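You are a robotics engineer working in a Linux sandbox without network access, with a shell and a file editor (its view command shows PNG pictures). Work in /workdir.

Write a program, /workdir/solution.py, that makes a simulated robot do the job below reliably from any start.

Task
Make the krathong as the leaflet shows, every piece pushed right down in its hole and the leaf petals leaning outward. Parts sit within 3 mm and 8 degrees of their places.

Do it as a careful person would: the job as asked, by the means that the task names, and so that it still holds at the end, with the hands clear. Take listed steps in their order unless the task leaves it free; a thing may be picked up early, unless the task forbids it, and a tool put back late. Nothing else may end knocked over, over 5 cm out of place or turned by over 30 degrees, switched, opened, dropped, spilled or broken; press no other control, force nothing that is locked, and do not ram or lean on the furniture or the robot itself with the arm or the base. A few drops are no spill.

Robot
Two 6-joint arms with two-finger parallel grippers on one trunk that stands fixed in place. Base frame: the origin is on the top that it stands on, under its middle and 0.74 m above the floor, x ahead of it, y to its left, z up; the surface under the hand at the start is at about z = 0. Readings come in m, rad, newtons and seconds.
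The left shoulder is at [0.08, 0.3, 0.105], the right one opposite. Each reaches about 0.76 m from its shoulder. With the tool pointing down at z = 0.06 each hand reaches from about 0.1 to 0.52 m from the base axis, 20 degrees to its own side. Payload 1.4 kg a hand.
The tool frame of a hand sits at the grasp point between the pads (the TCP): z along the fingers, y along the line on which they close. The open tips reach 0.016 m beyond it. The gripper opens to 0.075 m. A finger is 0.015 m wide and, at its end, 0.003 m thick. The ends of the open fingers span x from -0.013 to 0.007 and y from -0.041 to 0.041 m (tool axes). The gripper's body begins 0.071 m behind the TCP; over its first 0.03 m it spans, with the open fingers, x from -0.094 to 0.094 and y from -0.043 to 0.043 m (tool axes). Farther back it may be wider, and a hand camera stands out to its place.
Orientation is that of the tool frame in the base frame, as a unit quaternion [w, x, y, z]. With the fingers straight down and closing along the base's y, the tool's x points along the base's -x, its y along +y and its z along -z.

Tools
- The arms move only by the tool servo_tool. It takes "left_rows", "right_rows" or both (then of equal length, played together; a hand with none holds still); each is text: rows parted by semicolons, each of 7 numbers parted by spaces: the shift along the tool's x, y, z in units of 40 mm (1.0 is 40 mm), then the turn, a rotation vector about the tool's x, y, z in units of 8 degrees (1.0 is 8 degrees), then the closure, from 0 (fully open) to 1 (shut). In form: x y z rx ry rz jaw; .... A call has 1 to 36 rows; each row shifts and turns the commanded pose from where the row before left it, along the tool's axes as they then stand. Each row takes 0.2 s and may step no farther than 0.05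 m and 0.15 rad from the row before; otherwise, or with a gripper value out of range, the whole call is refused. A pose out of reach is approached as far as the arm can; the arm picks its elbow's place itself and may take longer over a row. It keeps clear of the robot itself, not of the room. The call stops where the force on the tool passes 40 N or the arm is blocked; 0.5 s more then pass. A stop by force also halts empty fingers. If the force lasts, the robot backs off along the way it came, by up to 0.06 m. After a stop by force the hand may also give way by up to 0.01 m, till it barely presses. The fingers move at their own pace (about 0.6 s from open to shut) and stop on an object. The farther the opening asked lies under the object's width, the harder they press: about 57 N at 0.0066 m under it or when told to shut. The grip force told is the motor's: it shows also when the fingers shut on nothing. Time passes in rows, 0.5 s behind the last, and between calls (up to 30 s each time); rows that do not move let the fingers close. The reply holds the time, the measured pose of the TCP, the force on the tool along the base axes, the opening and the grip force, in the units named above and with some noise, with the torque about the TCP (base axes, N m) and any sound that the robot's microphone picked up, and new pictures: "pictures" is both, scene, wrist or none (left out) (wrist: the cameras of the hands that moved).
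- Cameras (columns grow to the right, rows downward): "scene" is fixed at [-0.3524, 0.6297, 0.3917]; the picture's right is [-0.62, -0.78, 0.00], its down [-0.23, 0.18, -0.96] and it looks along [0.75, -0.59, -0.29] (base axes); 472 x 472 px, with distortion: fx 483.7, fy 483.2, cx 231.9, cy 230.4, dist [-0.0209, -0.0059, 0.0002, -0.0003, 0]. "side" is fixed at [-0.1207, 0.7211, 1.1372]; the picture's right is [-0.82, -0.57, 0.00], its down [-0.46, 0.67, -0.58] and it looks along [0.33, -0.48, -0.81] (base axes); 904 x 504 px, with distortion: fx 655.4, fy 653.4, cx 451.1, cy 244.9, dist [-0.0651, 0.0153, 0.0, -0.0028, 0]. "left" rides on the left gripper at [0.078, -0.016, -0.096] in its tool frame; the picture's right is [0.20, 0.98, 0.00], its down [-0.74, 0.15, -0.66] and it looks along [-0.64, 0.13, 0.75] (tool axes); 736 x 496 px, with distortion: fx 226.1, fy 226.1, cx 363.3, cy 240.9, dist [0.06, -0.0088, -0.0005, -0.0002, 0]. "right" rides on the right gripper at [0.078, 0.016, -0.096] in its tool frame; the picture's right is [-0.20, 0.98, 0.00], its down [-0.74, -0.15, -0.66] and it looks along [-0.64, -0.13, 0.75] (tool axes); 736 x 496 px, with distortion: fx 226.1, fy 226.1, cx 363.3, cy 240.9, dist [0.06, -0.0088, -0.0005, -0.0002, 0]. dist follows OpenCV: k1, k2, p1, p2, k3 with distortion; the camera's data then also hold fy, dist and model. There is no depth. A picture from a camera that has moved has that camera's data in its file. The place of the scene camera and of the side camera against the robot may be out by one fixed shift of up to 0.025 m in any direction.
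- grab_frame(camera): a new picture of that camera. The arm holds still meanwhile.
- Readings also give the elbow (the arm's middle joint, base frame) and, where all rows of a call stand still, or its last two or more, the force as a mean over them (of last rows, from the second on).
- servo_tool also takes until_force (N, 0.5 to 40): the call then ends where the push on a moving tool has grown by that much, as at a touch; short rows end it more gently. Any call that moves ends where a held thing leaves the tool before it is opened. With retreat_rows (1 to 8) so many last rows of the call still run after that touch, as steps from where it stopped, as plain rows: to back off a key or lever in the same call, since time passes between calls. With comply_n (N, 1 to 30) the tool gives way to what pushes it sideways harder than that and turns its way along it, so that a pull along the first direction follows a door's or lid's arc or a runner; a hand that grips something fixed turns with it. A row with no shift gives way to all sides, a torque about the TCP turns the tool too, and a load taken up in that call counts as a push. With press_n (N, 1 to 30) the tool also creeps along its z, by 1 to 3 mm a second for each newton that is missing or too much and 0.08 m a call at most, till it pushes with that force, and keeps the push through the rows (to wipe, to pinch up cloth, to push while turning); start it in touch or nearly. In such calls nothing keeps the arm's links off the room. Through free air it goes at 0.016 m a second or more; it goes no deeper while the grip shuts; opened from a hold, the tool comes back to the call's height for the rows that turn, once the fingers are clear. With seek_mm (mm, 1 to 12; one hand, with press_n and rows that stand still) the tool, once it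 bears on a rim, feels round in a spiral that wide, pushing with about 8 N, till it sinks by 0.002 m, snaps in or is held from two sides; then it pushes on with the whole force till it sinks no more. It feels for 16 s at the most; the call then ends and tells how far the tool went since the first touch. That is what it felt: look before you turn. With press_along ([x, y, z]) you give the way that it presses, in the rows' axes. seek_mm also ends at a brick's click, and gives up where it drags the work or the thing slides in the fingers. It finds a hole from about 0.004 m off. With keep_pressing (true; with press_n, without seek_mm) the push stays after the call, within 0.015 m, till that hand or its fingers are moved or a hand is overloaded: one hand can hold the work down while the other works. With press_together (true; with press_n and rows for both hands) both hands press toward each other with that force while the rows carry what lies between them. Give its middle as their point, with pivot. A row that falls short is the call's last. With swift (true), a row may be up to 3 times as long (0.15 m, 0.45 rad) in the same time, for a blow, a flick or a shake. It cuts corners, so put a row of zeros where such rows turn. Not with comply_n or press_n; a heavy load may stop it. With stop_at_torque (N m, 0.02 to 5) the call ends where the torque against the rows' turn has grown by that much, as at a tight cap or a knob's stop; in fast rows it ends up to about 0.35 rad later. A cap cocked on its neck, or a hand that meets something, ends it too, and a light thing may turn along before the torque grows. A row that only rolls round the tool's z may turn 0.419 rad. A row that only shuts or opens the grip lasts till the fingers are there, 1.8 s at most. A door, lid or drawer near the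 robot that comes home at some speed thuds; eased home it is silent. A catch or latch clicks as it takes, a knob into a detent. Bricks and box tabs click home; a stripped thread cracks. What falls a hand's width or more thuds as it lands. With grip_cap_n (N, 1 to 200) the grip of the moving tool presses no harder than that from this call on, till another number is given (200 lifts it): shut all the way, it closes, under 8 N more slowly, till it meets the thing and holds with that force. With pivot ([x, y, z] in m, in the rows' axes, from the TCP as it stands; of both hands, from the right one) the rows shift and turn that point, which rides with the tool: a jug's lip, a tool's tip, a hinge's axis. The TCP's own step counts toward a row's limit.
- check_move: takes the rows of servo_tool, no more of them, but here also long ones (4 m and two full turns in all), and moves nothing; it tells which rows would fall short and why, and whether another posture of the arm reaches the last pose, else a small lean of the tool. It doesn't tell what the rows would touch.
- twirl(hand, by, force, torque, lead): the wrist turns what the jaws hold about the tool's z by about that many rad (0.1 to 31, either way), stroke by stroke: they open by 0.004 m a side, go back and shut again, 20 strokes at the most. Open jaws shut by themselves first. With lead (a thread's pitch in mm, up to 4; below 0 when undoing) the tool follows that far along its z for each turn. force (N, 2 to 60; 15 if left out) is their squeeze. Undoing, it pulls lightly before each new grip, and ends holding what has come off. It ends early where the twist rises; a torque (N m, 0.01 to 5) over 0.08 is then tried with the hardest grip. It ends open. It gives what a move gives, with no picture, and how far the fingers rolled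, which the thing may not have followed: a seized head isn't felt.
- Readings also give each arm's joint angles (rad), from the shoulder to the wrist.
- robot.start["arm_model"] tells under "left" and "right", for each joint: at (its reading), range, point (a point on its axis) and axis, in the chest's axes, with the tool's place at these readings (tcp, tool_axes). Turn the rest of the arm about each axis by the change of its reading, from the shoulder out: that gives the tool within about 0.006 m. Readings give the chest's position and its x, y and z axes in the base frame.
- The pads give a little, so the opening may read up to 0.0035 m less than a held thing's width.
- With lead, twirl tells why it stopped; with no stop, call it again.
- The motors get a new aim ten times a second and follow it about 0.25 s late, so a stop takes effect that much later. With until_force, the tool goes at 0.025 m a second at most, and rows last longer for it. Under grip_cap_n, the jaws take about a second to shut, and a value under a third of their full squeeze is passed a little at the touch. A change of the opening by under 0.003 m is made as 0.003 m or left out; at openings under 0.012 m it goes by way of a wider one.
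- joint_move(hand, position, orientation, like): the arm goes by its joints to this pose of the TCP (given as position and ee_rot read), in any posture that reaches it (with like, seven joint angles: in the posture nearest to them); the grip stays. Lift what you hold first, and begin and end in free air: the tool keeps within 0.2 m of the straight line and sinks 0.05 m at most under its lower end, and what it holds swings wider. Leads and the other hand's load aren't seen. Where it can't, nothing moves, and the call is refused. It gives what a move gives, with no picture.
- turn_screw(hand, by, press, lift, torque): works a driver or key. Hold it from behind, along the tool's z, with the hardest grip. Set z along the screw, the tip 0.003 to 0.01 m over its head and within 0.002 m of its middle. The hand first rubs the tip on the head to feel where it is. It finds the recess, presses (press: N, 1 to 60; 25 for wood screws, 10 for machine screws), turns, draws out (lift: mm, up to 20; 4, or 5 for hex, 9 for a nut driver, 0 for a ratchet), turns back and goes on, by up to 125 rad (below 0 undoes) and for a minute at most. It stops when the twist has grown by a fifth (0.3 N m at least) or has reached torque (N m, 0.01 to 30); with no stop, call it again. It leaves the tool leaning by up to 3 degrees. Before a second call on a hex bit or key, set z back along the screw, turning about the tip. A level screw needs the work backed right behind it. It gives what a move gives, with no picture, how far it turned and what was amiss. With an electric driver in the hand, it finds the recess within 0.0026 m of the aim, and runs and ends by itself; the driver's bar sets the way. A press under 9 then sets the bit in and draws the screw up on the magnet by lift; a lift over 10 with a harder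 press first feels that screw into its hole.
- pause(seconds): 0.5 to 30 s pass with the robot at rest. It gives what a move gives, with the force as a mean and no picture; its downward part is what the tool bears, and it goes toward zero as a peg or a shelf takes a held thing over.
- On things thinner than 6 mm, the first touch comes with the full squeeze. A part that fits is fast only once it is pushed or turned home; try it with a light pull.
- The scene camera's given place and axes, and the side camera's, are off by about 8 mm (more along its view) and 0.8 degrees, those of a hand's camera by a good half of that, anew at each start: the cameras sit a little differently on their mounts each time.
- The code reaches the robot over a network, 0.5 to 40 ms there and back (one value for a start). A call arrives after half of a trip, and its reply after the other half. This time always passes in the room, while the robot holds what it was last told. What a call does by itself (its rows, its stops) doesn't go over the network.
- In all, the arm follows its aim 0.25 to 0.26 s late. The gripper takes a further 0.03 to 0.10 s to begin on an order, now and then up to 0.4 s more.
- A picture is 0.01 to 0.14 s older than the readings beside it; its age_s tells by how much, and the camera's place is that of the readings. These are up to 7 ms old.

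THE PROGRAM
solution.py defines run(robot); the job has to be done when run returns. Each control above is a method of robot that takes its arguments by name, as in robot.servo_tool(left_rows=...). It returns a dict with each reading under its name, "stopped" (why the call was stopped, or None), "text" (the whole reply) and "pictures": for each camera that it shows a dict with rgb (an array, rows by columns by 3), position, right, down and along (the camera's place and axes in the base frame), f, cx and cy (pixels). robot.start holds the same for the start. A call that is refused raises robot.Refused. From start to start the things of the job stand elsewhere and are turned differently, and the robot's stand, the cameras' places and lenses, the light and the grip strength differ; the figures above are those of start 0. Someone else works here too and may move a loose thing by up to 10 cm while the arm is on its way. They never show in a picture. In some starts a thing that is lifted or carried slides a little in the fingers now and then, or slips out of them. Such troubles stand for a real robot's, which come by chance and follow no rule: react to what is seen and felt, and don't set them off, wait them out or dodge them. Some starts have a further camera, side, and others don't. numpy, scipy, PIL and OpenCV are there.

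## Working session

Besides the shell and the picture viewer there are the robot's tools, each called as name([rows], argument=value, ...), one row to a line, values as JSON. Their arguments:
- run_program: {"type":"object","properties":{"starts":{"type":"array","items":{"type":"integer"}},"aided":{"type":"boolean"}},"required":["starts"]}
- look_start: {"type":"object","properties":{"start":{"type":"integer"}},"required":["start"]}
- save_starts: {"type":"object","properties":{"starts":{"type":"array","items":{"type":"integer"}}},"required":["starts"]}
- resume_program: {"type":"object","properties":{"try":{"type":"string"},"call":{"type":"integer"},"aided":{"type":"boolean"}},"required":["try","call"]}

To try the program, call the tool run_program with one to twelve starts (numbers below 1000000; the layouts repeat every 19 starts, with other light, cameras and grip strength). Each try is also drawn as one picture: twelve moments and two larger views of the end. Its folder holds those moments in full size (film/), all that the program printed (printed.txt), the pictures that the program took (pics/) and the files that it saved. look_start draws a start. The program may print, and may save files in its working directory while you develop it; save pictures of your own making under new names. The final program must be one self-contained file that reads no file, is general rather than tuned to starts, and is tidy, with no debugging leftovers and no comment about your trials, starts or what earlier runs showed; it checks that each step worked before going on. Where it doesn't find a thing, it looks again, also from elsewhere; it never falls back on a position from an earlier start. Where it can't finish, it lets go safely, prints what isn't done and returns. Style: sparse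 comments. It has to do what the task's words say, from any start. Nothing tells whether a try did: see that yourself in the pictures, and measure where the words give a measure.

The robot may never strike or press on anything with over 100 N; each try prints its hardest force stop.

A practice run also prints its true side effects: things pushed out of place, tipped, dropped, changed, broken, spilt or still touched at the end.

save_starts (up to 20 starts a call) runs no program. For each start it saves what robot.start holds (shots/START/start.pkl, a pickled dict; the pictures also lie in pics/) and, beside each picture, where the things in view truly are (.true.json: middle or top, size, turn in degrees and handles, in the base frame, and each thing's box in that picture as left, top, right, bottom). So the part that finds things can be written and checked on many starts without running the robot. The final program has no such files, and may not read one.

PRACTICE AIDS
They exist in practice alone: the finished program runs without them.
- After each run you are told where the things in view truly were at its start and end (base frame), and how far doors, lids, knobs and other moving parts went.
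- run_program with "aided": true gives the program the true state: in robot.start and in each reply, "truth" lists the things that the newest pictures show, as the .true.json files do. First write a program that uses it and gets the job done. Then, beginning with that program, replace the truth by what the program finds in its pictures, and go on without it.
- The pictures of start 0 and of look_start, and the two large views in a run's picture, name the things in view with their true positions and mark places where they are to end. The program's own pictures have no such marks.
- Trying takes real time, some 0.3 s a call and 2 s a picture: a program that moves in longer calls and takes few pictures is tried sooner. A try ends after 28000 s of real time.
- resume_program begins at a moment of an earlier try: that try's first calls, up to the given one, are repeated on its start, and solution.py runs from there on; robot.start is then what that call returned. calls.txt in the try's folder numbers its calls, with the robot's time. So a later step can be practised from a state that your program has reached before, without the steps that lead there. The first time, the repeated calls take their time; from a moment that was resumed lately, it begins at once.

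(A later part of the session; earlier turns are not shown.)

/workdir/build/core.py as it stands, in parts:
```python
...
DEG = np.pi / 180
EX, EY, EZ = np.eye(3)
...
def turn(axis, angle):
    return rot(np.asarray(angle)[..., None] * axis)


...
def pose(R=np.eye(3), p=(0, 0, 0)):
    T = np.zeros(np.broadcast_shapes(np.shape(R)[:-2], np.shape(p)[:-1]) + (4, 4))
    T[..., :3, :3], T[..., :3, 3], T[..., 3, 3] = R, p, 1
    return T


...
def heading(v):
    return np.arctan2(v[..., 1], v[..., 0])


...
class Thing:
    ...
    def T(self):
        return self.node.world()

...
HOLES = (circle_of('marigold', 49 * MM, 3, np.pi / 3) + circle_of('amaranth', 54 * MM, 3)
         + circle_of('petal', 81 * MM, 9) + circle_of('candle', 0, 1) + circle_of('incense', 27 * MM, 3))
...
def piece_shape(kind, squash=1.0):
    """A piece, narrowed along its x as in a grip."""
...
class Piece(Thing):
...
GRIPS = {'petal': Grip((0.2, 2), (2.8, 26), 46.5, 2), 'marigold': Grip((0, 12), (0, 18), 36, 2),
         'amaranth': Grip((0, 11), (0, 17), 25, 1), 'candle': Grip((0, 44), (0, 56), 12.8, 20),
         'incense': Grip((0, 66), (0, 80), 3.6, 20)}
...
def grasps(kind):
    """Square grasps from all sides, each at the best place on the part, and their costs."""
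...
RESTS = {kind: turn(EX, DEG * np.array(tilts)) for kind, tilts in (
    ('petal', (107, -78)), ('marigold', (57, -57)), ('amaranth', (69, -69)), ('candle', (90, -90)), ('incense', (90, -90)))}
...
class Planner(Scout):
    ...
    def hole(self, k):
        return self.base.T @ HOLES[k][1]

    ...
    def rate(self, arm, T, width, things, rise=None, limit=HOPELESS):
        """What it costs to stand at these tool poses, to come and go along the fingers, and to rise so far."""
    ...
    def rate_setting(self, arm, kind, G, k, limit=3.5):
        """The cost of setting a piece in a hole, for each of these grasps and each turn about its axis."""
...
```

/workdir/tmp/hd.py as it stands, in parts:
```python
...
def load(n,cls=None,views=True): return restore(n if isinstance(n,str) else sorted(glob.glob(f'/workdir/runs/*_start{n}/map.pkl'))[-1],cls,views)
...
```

```bash
cd /workdir/tmp; pkill -f t30.py; cat > t31.py <<'E'
from hd import *
S=load(int(sys.argv[1]),Planner,False);print(S.base.T[:3,3].round(3),np.degrees(heading(S.base.T[:,0])).round())
S.loose=[]
for k in range(6): S.seated[k]=Piece(HOLES[k][0],S.hole(k))
G,c=grasps('petal');L=np.degrees(np.arctan2(-G[:,1,2],-G[:,2,2])).round(1);face=np.sign(G[:,0,1])
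o=np.lexsort((L,face));o=o[np.abs(L[o])<100]
tab={a:np.array([S.rate_setting(a,'petal',G,k,6).min(1) for k in range(6,15)]) for a in S.arms}
pk=[]
for R in RESTS['petal']:
    P=pose(turn(EZ,DEG*np.arange(0,360,20))@R,[.28,.25,-(piece_shape('petal').points@R[2]).min()])
    pk.append(S.rate(S.left,P[:,None]@G,GRIPS['petal'].wide,[]))
print('slots',[int(np.degrees(heading(S.hole(k)[:,1]))) for k in range(6,15)])
f=lambda v:' '.join('%3.1f'%x if x<9 else '  .' for x in v)
for i in o[::1]:
    if abs(L[i])>=22: print('%2d %5.1f g%.1f'%(face[i],L[i],c[i]),'| L',f(tab[S.left][:,i]),'| R',f(tab[S.right][:,i]),'| pick',f([p[:,i].min() for p in pk]),[int((p[:,i]<3).sum()) for p in pk])
E
python t31.py 9
```

```text
[ 0.35 -0.1   0.04] 0.0
slots [0, 40, 80, 120, 160, -159, -119, -79, -39]
-1 -97.5 g0.5 | L   .   .   .   .   .   .   .   .   . | R   .   .   .   .   .   .   .   .   . | pick   . 0.1 [0, 11]
-1 -97.5 g0.3 | L   .   .   .   .   .   .   .   .   . | R   .   .   .   .   .   .   .   .   . | pick   . 0.2 [0, 11]
-1 -97.5 g0.2 | L   .   .   .   .   .   .   .   .   . | R   .   .   .   .   .   .   .   .   . | pick   . 1.1 [0, 11]
-1 -90.0 g0.6 | L   .   .   .   .   .   .   .   .   . | R   .   .   .   .   .   .   .   .   . | pick   . 0.1 [0, 12]
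-1 -90.0 g0.3 | L   .   .   .   .   .   .   .   .   . | R   .   .   .   .   .   .   .   .   . | pick   . 0.2 [0, 12]
-1 -90.0 g0.2 | L   .   .   .   .   .   .   .   .   . | R   .   .   .   .   .   .   .   .   . | pick   . 0.7 [0, 12]
-1 -82.5 g0.6 | L   .   .   .   .   .   .   .   .   . | R   .   .   .   .   .   .   .   .   . | pick   . 0.1 [0, 13]
-1 -82.5 g0.3 | L   .   .   .   .   .   .   .   .   . | R   .   .   .   .   .   .   .   .   . | pick   . 0.2 [0, 13]
-1 -82.5 g0.2 | L   .   .   .   .   .   .   .   .   . | R   .   .   .   .   .   .   .   .   . | pick   . 0.7 [0, 13]
-1 -75.0 g0.5 | L   .   .   .   .   .   .   .   .   . | R   .   .   .   .   .   .   .   .   . | pick   . 0.1 [0, 13]
-1 -75.0 g0.3 | L   .   .   .   .   .   .   .   .   . | R   .   .   .   .   .   .   .   .   . | pick   . 0.2 [0, 13]
-1 -75.0 g0.2 | L   .   .   .   .   .   .   .   .   . | R   .   .   .   .   .   .   .   .   . | pick   . 0.7 [0, 13]
-1 -67.5 g0.5 | L   .   .   .   .   .   .   .   .   . | R   .   .   .   .   .   .   .   .   . | pick   . 0.1 [0, 14]
-1 -67.5 g0.3 | L   .   .   .   .   .   .   .   .   . | R   .   .   .   .   .   .   .   .   . | pick   . 0.2 [0, 13]
-1 -67.5 g0.2 | L   .   .   .   .   .   .   .   .   . | R   .   .   .   .   .   .   .   .   . | pick   . 0.8 [0, 13]
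-1 -60.0 g0.4 | L   .   .   .   .   .   .   .   .   . | R   .   .   .   .   .   .   .   .   . | pick   . 0.1 [0, 14]
-1 -60.0 g0.3 | L   .   .   .   .   .   .   .   .   . | R   .   .   .   .   .   .   .   .   . | pick   . 0.2 [0, 14]
-1 -60.0 g0.2 | L   .   .   .   .   .   .   .   .   . | R   .   .   .   .   .   .   .   .   . | pick   . 0.8 [0, 14]
-1 -52.5 g0.4 | L   .   .   .   .   .   .   .   .   . | R   .   .   .   .   .   .   .   .   . | pick   . 0.1 [0, 15]
-1 -52.5 g0.3 | L   .   .   .   .   .   .   .   .   . | R   .   .   .   .   .   .   .   .   . | pick   . 0.3 [0, 15]
-1 -52.5 g0.2 | L   .   .   .   .   .   .   .   .   . | R   .   .   .   .   .   .   .   .   . | pick   . 0.8 [0, 15]
-1 -45.0 g0.4 | L   .   .   .   .   .   .   .   .   . | R   .   .   .   .   .   .   .   .   . | pick   . 0.2 [0, 15]
-1 -45.0 g0.2 | L   .   .   .   .   .   .   .   .   . | R   .   .   .   .   .   .   .   .   . | pick   . 0.3 [0, 15]
-1 -45.0 g0.2 | L   .   .   .   .   .   .   .   .   . | R   .   .   .   .   .   .   .   .   . | pick   . 0.9 [0, 15]
-1 -37.5 g0.3 | L 0.3   .   .   .   .   . 1.5 0.3 0.3 | R 0.2 0.3 0.3 0.2   .   .   . 4.0 0.3 | pick   . 4.7 [0, 0]
-1 -37.5 g0.2 | L 0.3   .   .   .   .   . 1.0 0.4 0.4 | R 0.3 0.3 0.4 0.3   .   .   . 3.5 0.4 | pick   .   . [0, 0]
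-1 -37.5 g0.2 | L 0.6   .   .   .   .   . 0.8 0.7 0.5 | R 0.5 0.5 0.7 0.5   .   .   . 2.9 0.7 | pick   .   . [0, 0]
-1 -30.0 g0.3 | L   .   .   .   .   .   .   .   .   . | R 0.1 0.2 0.2 0.1   .   .   . 0.6 0.2 | pick   .   . [0, 0]
-1 -30.0 g0.2 | L   .   .   .   .   .   .   .   .   . | R 0.2 0.2 0.2 0.2   .   .   . 0.6 0.2 | pick   .   . [0, 0]
-1 -30.0 g0.2 | L   .   .   .   .   .   .   .   .   . | R 0.3 0.4 0.4 0.3   .   .   . 0.7 0.4 | pick   .   . [0, 0]
-1 -22.5 g0.2 | L   .   .   .   .   .   .   .   .   . | R 0.1 0.1 0.1 0.1   .   .   . 0.2 0.1 | pick   .   . [0, 0]
-1 -22.5 g0.2 | L   .   .   .   .   .   .   .   .   . | R 0.1 0.1 0.1 0.1   .   .   . 0.3 0.1 | pick   .   . [0, 0]
-1 -22.5 g0.2 | L   .   .   .   .   .   .   .   .   . | R 0.3 0.3 0.3 0.3   .   .   . 0.4 0.3 | pick   .   . [0, 0]
-1  22.5 g0.3 | L   .   . 0.9   .   .   .   .   .   . | R   .   .   . 0.8 0.5   .   . 0.5   . | pick   .   . [0, 0]
-1  22.5 g0.2 | L   .   . 1.0   .   .   .   .   .   . | R   .   .   . 0.8 0.5   .   . 0.5   . | pick   .   . [0, 0]
-1  22.5 g0.2 | L   .   . 1.2   .   . 5.9   .   .   . | R   .   .   . 0.9 0.7   .   . 0.7   . | pick   .   . [0, 0]
-1  30.0 g0.3 | L   .   . 0.9   .   .   .   .   .   . | R   .   .   . 1.9 0.5   .   . 1.0   . | pick   .   . [0, 0]
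-1  30.0 g0.3 | L   .   . 0.9   .   .   .   .   .   . | R   .   .   . 1.5 0.6   .   . 1.3   . | pick   .   . [0, 0]
-1  30.0 g0.2 | L   .   . 1.2   .   . 5.6   .   .   . | R   .   .   . 1.4 0.8   .   . 1.9   . | pick   .   . [0, 0]
-1  37.5 g0.3 | L   .   . 0.9   .   .   .   .   .   . | R   .   .   .   . 0.6   .   . 4.4   . | pick   .   . [0, 0]
-1  37.5 g0.3 | L   .   . 1.0   .   .   .   .   .   . | R   .   .   .   . 0.7   .   . 4.4   . | pick   .   . [0, 0]
-1  37.5 g0.2 | L   .   . 1.2   .   .   .   .   .   . | R   .   .   . 6.0 0.9   .   . 4.4   . | pick   .   . [0, 0]
-1  45.0 g0.4 | L   .   . 1.1   .   .   .   .   .   . | R   .   .   .   . 0.7   .   .   .   . | pick   .   . [0, 0]
-1  45.0 g0.3 | L   .   . 1.3   .   .   .   .   .   . | R   .   .   .   . 0.7   .   .   .   . | pick   .   . [0, 0]
-1  45.0 g0.2 | L   .   . 1.9   .   .   .   .   .   . | R   .   .   .   . 1.0   .   .   .   . | pick   .   . [0, 0]
-1  52.5 g0.4 | L   .   .   .   .   .   .   .   .   . | R   .   .   .   . 0.8   .   .   .   . | pick   .   . [0, 0]
-1  52.5 g0.3 | L   .   .   .   .   .   .   .   .   . | R   .   .   .   . 0.9   .   .   .   . | pick   .   . [0, 0]
-1  52.5 g0.2 | L   .   .   .   .   .   .   .   .   . | R   .   .   .   . 1.1   .   .   .   . | pick   .   . [0, 0]
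-1  60.0 g0.4 | L   .   .   .   .   .   .   .   .   . | R   .   .   .   . 1.0   .   .   .   . | pick 4.2   . [0, 0]
-1  60.0 g0.3 | L   .   .   .   .   .   .   .   .   . | R   .   .   .   . 1.2   .   .   .   . | pick   .   . [0, 0]
-1  60.0 g0.2 | L   .   .   .   .   .   .   .   .   . | R   .   .   .   . 1.5   .   .   .   . | pick   .   . [0, 0]
-1  67.5 g0.5 | L   .   .   .   .   .   .   .   .   . | R   .   .   .   .   .   .   .   .   . | pick 2.5   . [7, 0]
-1  67.5 g0.3 | L   .   .   .   .   .   .   .   .   . | R   .   .   .   .   .   .   .   .   . | pick   .   . [0, 0]
-1  67.5 g0.2 | L   .   .   .   .   .   .   .   .   . | R   .   .   .   .   .   .   .   .   . | pick   .   . [0, 0]
-1  75.0 g0.5 | L   .   .   .   .   .   .   .   .   . | R   .   .   .   .   .   .   .   .   . | pick 0.9   . [7, 0]
-1  75.0 g0.3 | L   .   .   .   .   .   .   .   .   . | R   .   .   .   .   .   .   .   .   . | pick   .   . [0, 0]
-1  75.0 g0.2 | L   .   .   .   .   .   .   .   .   . | R   .   .   .   .   .   .   .   .   . | pick   .   . [0, 0]
-1  82.5 g0.5 | L   .   .   .   .   .   .   .   .   . | R   .   .   .   .   .   .   .   .   . | pick 0.6   . [9, 0]
-1  82.5 g0.3 | L   .   .   .   .   .   .   .   .   . | R   .   .   .   .   .   .   .   .   . | pick 6.5   . [0, 0]
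-1  82.5 g0.2 | L   .   .   .   .   .   .   .   .   . | R   .   .   .   .   .   .   .   .   . | pick   .   . [0, 0]
-1  90.0 g0.6 | L   .   .   .   .   .   .   .   .   . | R   .   .   .   .   .   .   .   .   . | pick 0.5   . [11, 0]
-1  90.0 g0.3 | L   .   .   .   .   .   .   .   .   . | R   .   .   .   .   .   .   .   .   . | pick 4.9   . [0, 0]
-1  90.0 g0.2 | L   .   .   .   .   .   .   .   .   . | R   .   .   .   .   .   .   .   .   . | pick   .   . [0, 0]
-1  97.5 g0.6 | L   .   .   .   .   .   .   .   .   . | R   .   .   .   .   .   .   .   .   . | pick 0.5   . [11, 0]
-1  97.5 g0.3 | L   .   .   .   .   .   .   .   .   . | R   .   .   .   .   .   .   .   .   . | pick 3.2   . [0, 0]
-1  97.5 g0.2 | L   .   .   .   .   .   .   .   .   . | R   .   .   .   .   .   .   .   .   . | pick   .   . [0, 0]
 1 -97.5 g0.5 | L   .   .   .   .   .   .   .   .   . | R   .   .   .   .   .   .   .   .   . | pick   . 0.1 [0, 13]
 1 -97.5 g0.3 | L   .   .   .   .   .   .   .   .   . | R   .   .   .   .   .   .   .   .   . | pick   . 0.2 [0, 13]
 1 -97.5 g0.2 | L   .   .   .   .   .   .   .   .   . | R   .   .   .   .   .   .   .   .   . | pick   . 0.8 [0, 13]
 1 -90.0 g0.6 | L   .   .   .   .   .   .   .   .   . | R   .   .   .   .   .   .   .   .   . | pick   . 0.1 [0, 13]
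 1 -90.0 g0.3 | L   .   .   .   .   .   .   .   .   . | R   .   .   .   .   .   .   .   .   . | pick   . 0.2 [0, 13]
 1 -90.0 g0.2 | L   .   .   .   .   .   .   .   .   . | R   .   .   .   .   .   .   .   .   . | pick   . 0.8 [0, 13]
 1 -82.5 g0.6 | L   .   .   .   .   .   .   .   .   . | R   .   .   .   .   .   .   .   .   . | pick   . 0.1 [0, 13]
 1 -82.5 g0.3 | L   .   .   .   .   .   .   .   .   . | R   .   .   .   .   .   .   .   .   . | pick   . 0.2 [0, 13]
 1 -82.5 g0.2 | L   .   .   .   .   .   .   .   .   . | R   .   .   .   .   .   .   .   .   . | pick   . 0.7 [0, 13]
 1 -75.0 g0.5 | L   .   .   .   .   .   .   .   .   . | R   .   .   .   .   .   .   .   .   . | pick   . 0.1 [0, 13]
 1 -75.0 g0.3 | L   .   .   .   .   .   .   .   .   . | R   .   .   .   .   .   .   .   .   . | pick   . 0.2 [0, 13]
 1 -75.0 g0.2 | L   .   .   .   .   .   .   .   .   . | R   .   .   .   .   .   .   .   .   . | pick   . 0.7 [0, 13]
 1 -67.5 g0.5 | L   .   .   .   .   .   .   .   .   . | R   .   .   .   .   .   .   .   .   . | pick   . 0.1 [0, 11]
 1 -67.5 g0.3 | L   .   .   .   .   .   .   .   .   . | R   .   .   .   .   .   .   .   .   . | pick   . 0.2 [0, 11]
 1 -67.5 g0.2 | L   .   .   .   .   .   .   .   .   . | R   .   .   .   .   .   .   .   .   . | pick   . 0.7 [0, 11]
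 1 -60.0 g0.5 | L   .   .   .   .   .   .   .   .   . | R   .   .   .   .   .   .   .   .   . | pick   . 0.1 [0, 11]
 1 -60.0 g0.3 | L   .   .   .   .   .   .   .   .   . | R   .   .   .   .   .   .   .   .   . | pick   . 0.2 [0, 11]
 1 -60.0 g0.2 | L   .   .   .   .   .   .   .   .   . | R   .   .   .   .   .   .   .   .   . | pick   . 0.8 [0, 11]
 1 -52.5 g0.4 | L   .   .   .   .   .   .   .   .   . | R   .   .   .   .   .   .   .   .   . | pick   . 0.1 [0, 9]
 1 -52.5 g0.3 | L   .   .   .   .   .   .   .   .   . | R   .   .   .   .   .   .   .   .   . | pick   . 0.2 [0, 9]
 1 -52.5 g0.2 | L   .   .   .   .   .   .   .   .   . | R   .   .   .   .   .   .   .   .   . | pick   . 1.7 [0, 9]
 1 -45.0 g0.4 | L   .   .   .   .   .   .   .   .   . | R   .   .   .   .   .   .   .   .   . | pick   . 0.1 [0, 7]
 1 -45.0 g0.3 | L   .   .   .   .   .   .   .   .   . | R   .   .   .   .   .   .   .   .   . | pick   . 0.2 [0, 7]
 1 -45.0 g0.2 | L   .   .   .   .   .   .   .   .   . | R   .   .   .   .   .   .   .   .   . | pick   . 2.1 [0, 7]
 1 -37.5 g0.4 | L   .   .   .   .   .   .   .   .   . | R   .   .   .   .   .   .   .   .   . | pick   . 0.1 [0, 7]
 1 -37.5 g0.3 | L   .   .   .   .   .   .   .   .   . | R   .   .   .   .   .   .   .   .   . | pick   . 0.3 [0, 7]
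 1 -37.5 g0.2 | L   .   .   .   .   .   .   .   .   . | R   .   .   .   .   .   .   .   .   . | pick   . 2.1 [0, 7]
 1 -30.0 g0.4 | L   .   .   .   .   .   .   .   .   . | R   .   .   .   .   .   .   .   .   . | pick   . 0.4 [0, 6]
 1 -30.0 g0.3 | L   .   .   .   .   .   .   .   .   . | R   .   .   .   .   .   .   .   .   . | pick   . 0.6 [0, 6]
 1 -30.0 g0.2 | L   .   .   .   .   .   .   .   .   . | R   .   .   .   .   .   .   .   .   . | pick   .   . [0, 0]
 1 -22.5 g0.3 | L   .   .   .   .   .   . 1.1   .   . | R   .   .   . 0.8 5.5   . 1.8 5.4 5.4 | pick   .   . [0, 0]
 1 -22.5 g0.3 | L   .   .   .   .   .   . 1.4   .   . | R   .   .   . 1.1   .   . 1.8   .   . | pick   .   . [0, 0]
 1 -22.5 g0.2 | L   .   .   .   .   .   . 4.7   .   . | R   .   .   . 4.4   .   . 4.9   .   . | pick   .   . [0, 0]
 1  22.5 g0.2 | L   .   . 0.1 0.1 0.1   .   .   .   . | R   .   .   . 0.5 0.1 0.1 0.1 0.1   . | pick   .   . [0, 0]
 1  22.5 g0.2 | L   .   . 0.1 0.1 0.1   .   .   .   . | R   .   .   . 0.6 0.1 0.1 0.1 0.1   . | pick   .   . [0, 0]
 1  22.5 g0.2 | L   .   . 0.3 0.3 0.3   .   .   .   . | R   .   .   . 0.7 0.3 0.3 0.3 0.3   . | pick   .   . [0, 0]
 1  30.0 g0.2 | L   .   . 0.1 0.1 0.1   .   .   .   . | R   .   .   . 3.0 0.1 0.1 0.1 0.1   . | pick   .   . [0, 0]
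 1  30.0 g0.2 | L   .   . 0.2 0.2 0.2   .   .   .   . | R   .   .   . 2.7 0.2 0.2 0.2 0.2   . | pick   .   . [0, 0]
 1  30.0 g0.2 | L   .   . 0.3 0.3 0.3   .   .   .   . | R   .   .   . 2.5 0.3 0.3 0.3 0.4   . | pick   .   . [0, 0]
 1  37.5 g0.2 | L   .   . 0.2 0.2 0.2   .   .   .   . | R   .   .   .   . 0.2 0.2 0.2 0.2   . | pick   .   . [0, 0]
 1  37.5 g0.2 | L   .   . 0.2 0.2 0.2   .   .   .   . | R   .   .   .   . 0.2 0.2 0.2 0.2   . | pick   .   . [0, 0]
 1  37.5 g0.2 | L   .   . 0.4 0.4 0.4   .   .   .   . | R   .   .   .   . 0.4 0.4 0.4 0.4   . | pick   .   . [0, 0]
 1  45.0 g0.3 | L   .   . 0.3 0.3 0.3   .   .   .   . | R   .   .   .   . 0.3 0.3 0.3 0.3   . | pick   .   . [0, 0]
 1  45.0 g0.2 | L   .   . 0.3 0.3 0.3   .   .   .   . | R   .   .   .   . 0.3 0.3 0.3 0.3   . | pick   .   . [0, 0]
 1  45.0 g0.2 | L   .   . 0.5 0.4 0.5   .   .   .   . | R   .   .   .   . 0.5 0.5 0.4 0.5   . | pick   .   . [0, 0]
 1  52.5 g0.3 | L   .   . 0.5 0.4 0.4   .   .   .   . | R   .   .   .   . 0.4 0.4 0.4 0.6   . | pick   .   . [0, 0]
 1  52.5 g0.2 | L   .   . 0.6 0.4 0.4   .   .   .   . | R   .   .   .   . 0.4 0.4 0.4 0.7   . | pick   .   . [0, 0]
 1  52.5 g0.2 | L   .   . 0.9 0.5 0.5   .   .   .   . | R   .   .   .   . 0.5 0.5 0.5 1.0   . | pick   .   . [0, 0]
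 1  60.0 g0.4 | L   .   .   . 0.5 0.5   .   .   .   . | R   .   .   .   . 0.5 0.5 0.5   .   . | pick   .   . [0, 0]
 1  60.0 g0.3 | L   .   .   . 0.6 0.5   .   .   .   . | R   .   .   .   . 0.5 0.6 0.6   .   . | pick   .   . [0, 0]
 1  60.0 g0.2 | L   .   .   . 0.8 0.6   .   .   .   . | R   .   .   .   . 0.6 0.7 0.8   .   . | pick   .   . [0, 0]
 1  67.5 g0.4 | L   .   .   .   .   .   .   .   .   . | R   .   .   .   .   .   .   .   .   . | pick   .   . [0, 0]
 1  67.5 g0.3 | L   .   .   .   .   .   .   .   .   . | R   .   .   .   .   .   .   .   .   . | pick   .   . [0, 0]
 1  67.5 g0.2 | L   .   .   .   .   .   .   .   .   . | R   .   .   .   .   .   .   .   .   . | pick   .   . [0, 0]
 1  75.0 g0.5 | L   .   .   .   .   .   .   .   .   . | R   .   .   .   .   .   .   .   .   . | pick 0.8   . [15, 0]
 1  75.0 g0.3 | L   .   .   .   .   .   .   .   .   . | R   .   .   .   .   .   .   .   .   . | pick 5.7   . [0, 0]
 1  75.0 g0.2 | L   .   .   .   .   .   .   .   .   . | R   .   .   .   .   .   .   .   .   . | pick   .   . [0, 0]
 1  82.5 g0.5 | L   .   .   .   .   .   .   .   .   . | R   .   .   .   .   .   .   .   .   . | pick 0.7   . [15, 0]
 1  82.5 g0.3 | L   .   .   .   .   .   .   .   .   . | R   .   .   .   .   .   .   .   .   . | pick 4.8   . [0, 0]
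 1  82.5 g0.2 | L   .   .   .   .   .   .   .   .   . | R   .   .   .   .   .   .   .   .   . | pick   .   . [0, 0]
 1  90.0 g0.6 | L   .   .   .   .   .   .   .   .   . | R   .   .   .   .   .   .   .   .   . | pick 0.6   . [14, 0]
 1  90.0 g0.3 | L   .   .   .   .   .   .   .   .   . | R   .   .   .   .   .   .   .   .   . | pick 3.7   . [0, 0]
 1  90.0 g0.2 | L   .   .   .   .   .   .   .   .   . | R   .   .   .   .   .   .   .   .   . | pick   .   . [0, 0]
 1  97.5 g0.6 | L   .   .   .   .   .   .   .   .   . | R   .   .   .   .   .   .   .   .   . | pick 0.5   . [13, 0]
 1  97.5 g0.3 | L   .   .   .   .   .   .   .   .   . | R   .   .   .   .   .   .   .   .   . | pick 2.4   . [13, 0]
 1  97.5 g0.2 | L   .   .   .   .   .   .   .   .   . | R   .   .   .   .   .   .   .   .   . | pick   .   . [0, 0]
```

```bash
cd /workdir; ls; ls prog dev tmp | head -120; wc -l prog/*.py
```

```text
build
dev
mk.sh
pics
prog
prog_ctx5
runs
shots
solution.py
src
start0
tmp
dev:
bar.py
devlib.py
grips.py
guard.py
survey.py
work.py

prog:
a_kin.py
b_fit.py
c_model.py
d_rig.py
e_see.py
f_find.py
g_scout.py
h_plan.py
i_work.py

tmp:
__pycache__
fake.py
fits.py
full0.pkl
full1.pkl
full10.pkl
full13.pkl
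full14.pkl
full15.pkl
full16.pkl
full2.pkl
full3.pkl
full5.pkl
full7.pkl
g1.py
hd.py
kin.py
lay.py
m.jpg
m.png
m1.jpg
m2.jpg
m2.png
m_pet.jpg
mont.py
o1.txt
o2.txt
petfit.py
pieces0.pkl
pieces1.pkl
pieces10.pkl
pieces13.pkl
pieces14.pkl
pieces15.pkl
pieces16.pkl
pieces2.pkl
pieces3.pkl
pieces5.pkl
pieces7.pkl
r1.py
racks.pkl
reg3.pkl
rp.py
self.pkl
t1.py
t10.py
t11.py
t12.py
t13.py
t14.py
t15.py
t16.py
t17.py
t18.py
t19.py
t2.py
t20.py
t21.py
t22.py
t23.py
t24.py
t25.py
t26.py
t27.py
t28.py
t3.py
t30.py
t31.py
t4.py
t5.py
t6.py
t7.py
t8.py
t9.py
t_balls.py
t_base.py
t_cal.py
t_cal2.py
t_fr.py
t_kin.py
t_probe.py
t_r.py
tri.py
tri2.py
tri3.py
truth.py
util.py
v4.py
v5.py
v9.py
  175 prog/a_kin.py
  348 prog/b_fit.py
  136 prog/c_model.py
  288 prog/d_rig.py
  172 prog/e_see.py
  221 prog/f_find.py
  201 prog/g_scout.py
  278 prog/h_plan.py
  222 prog/i_work.py
 2041 total
```

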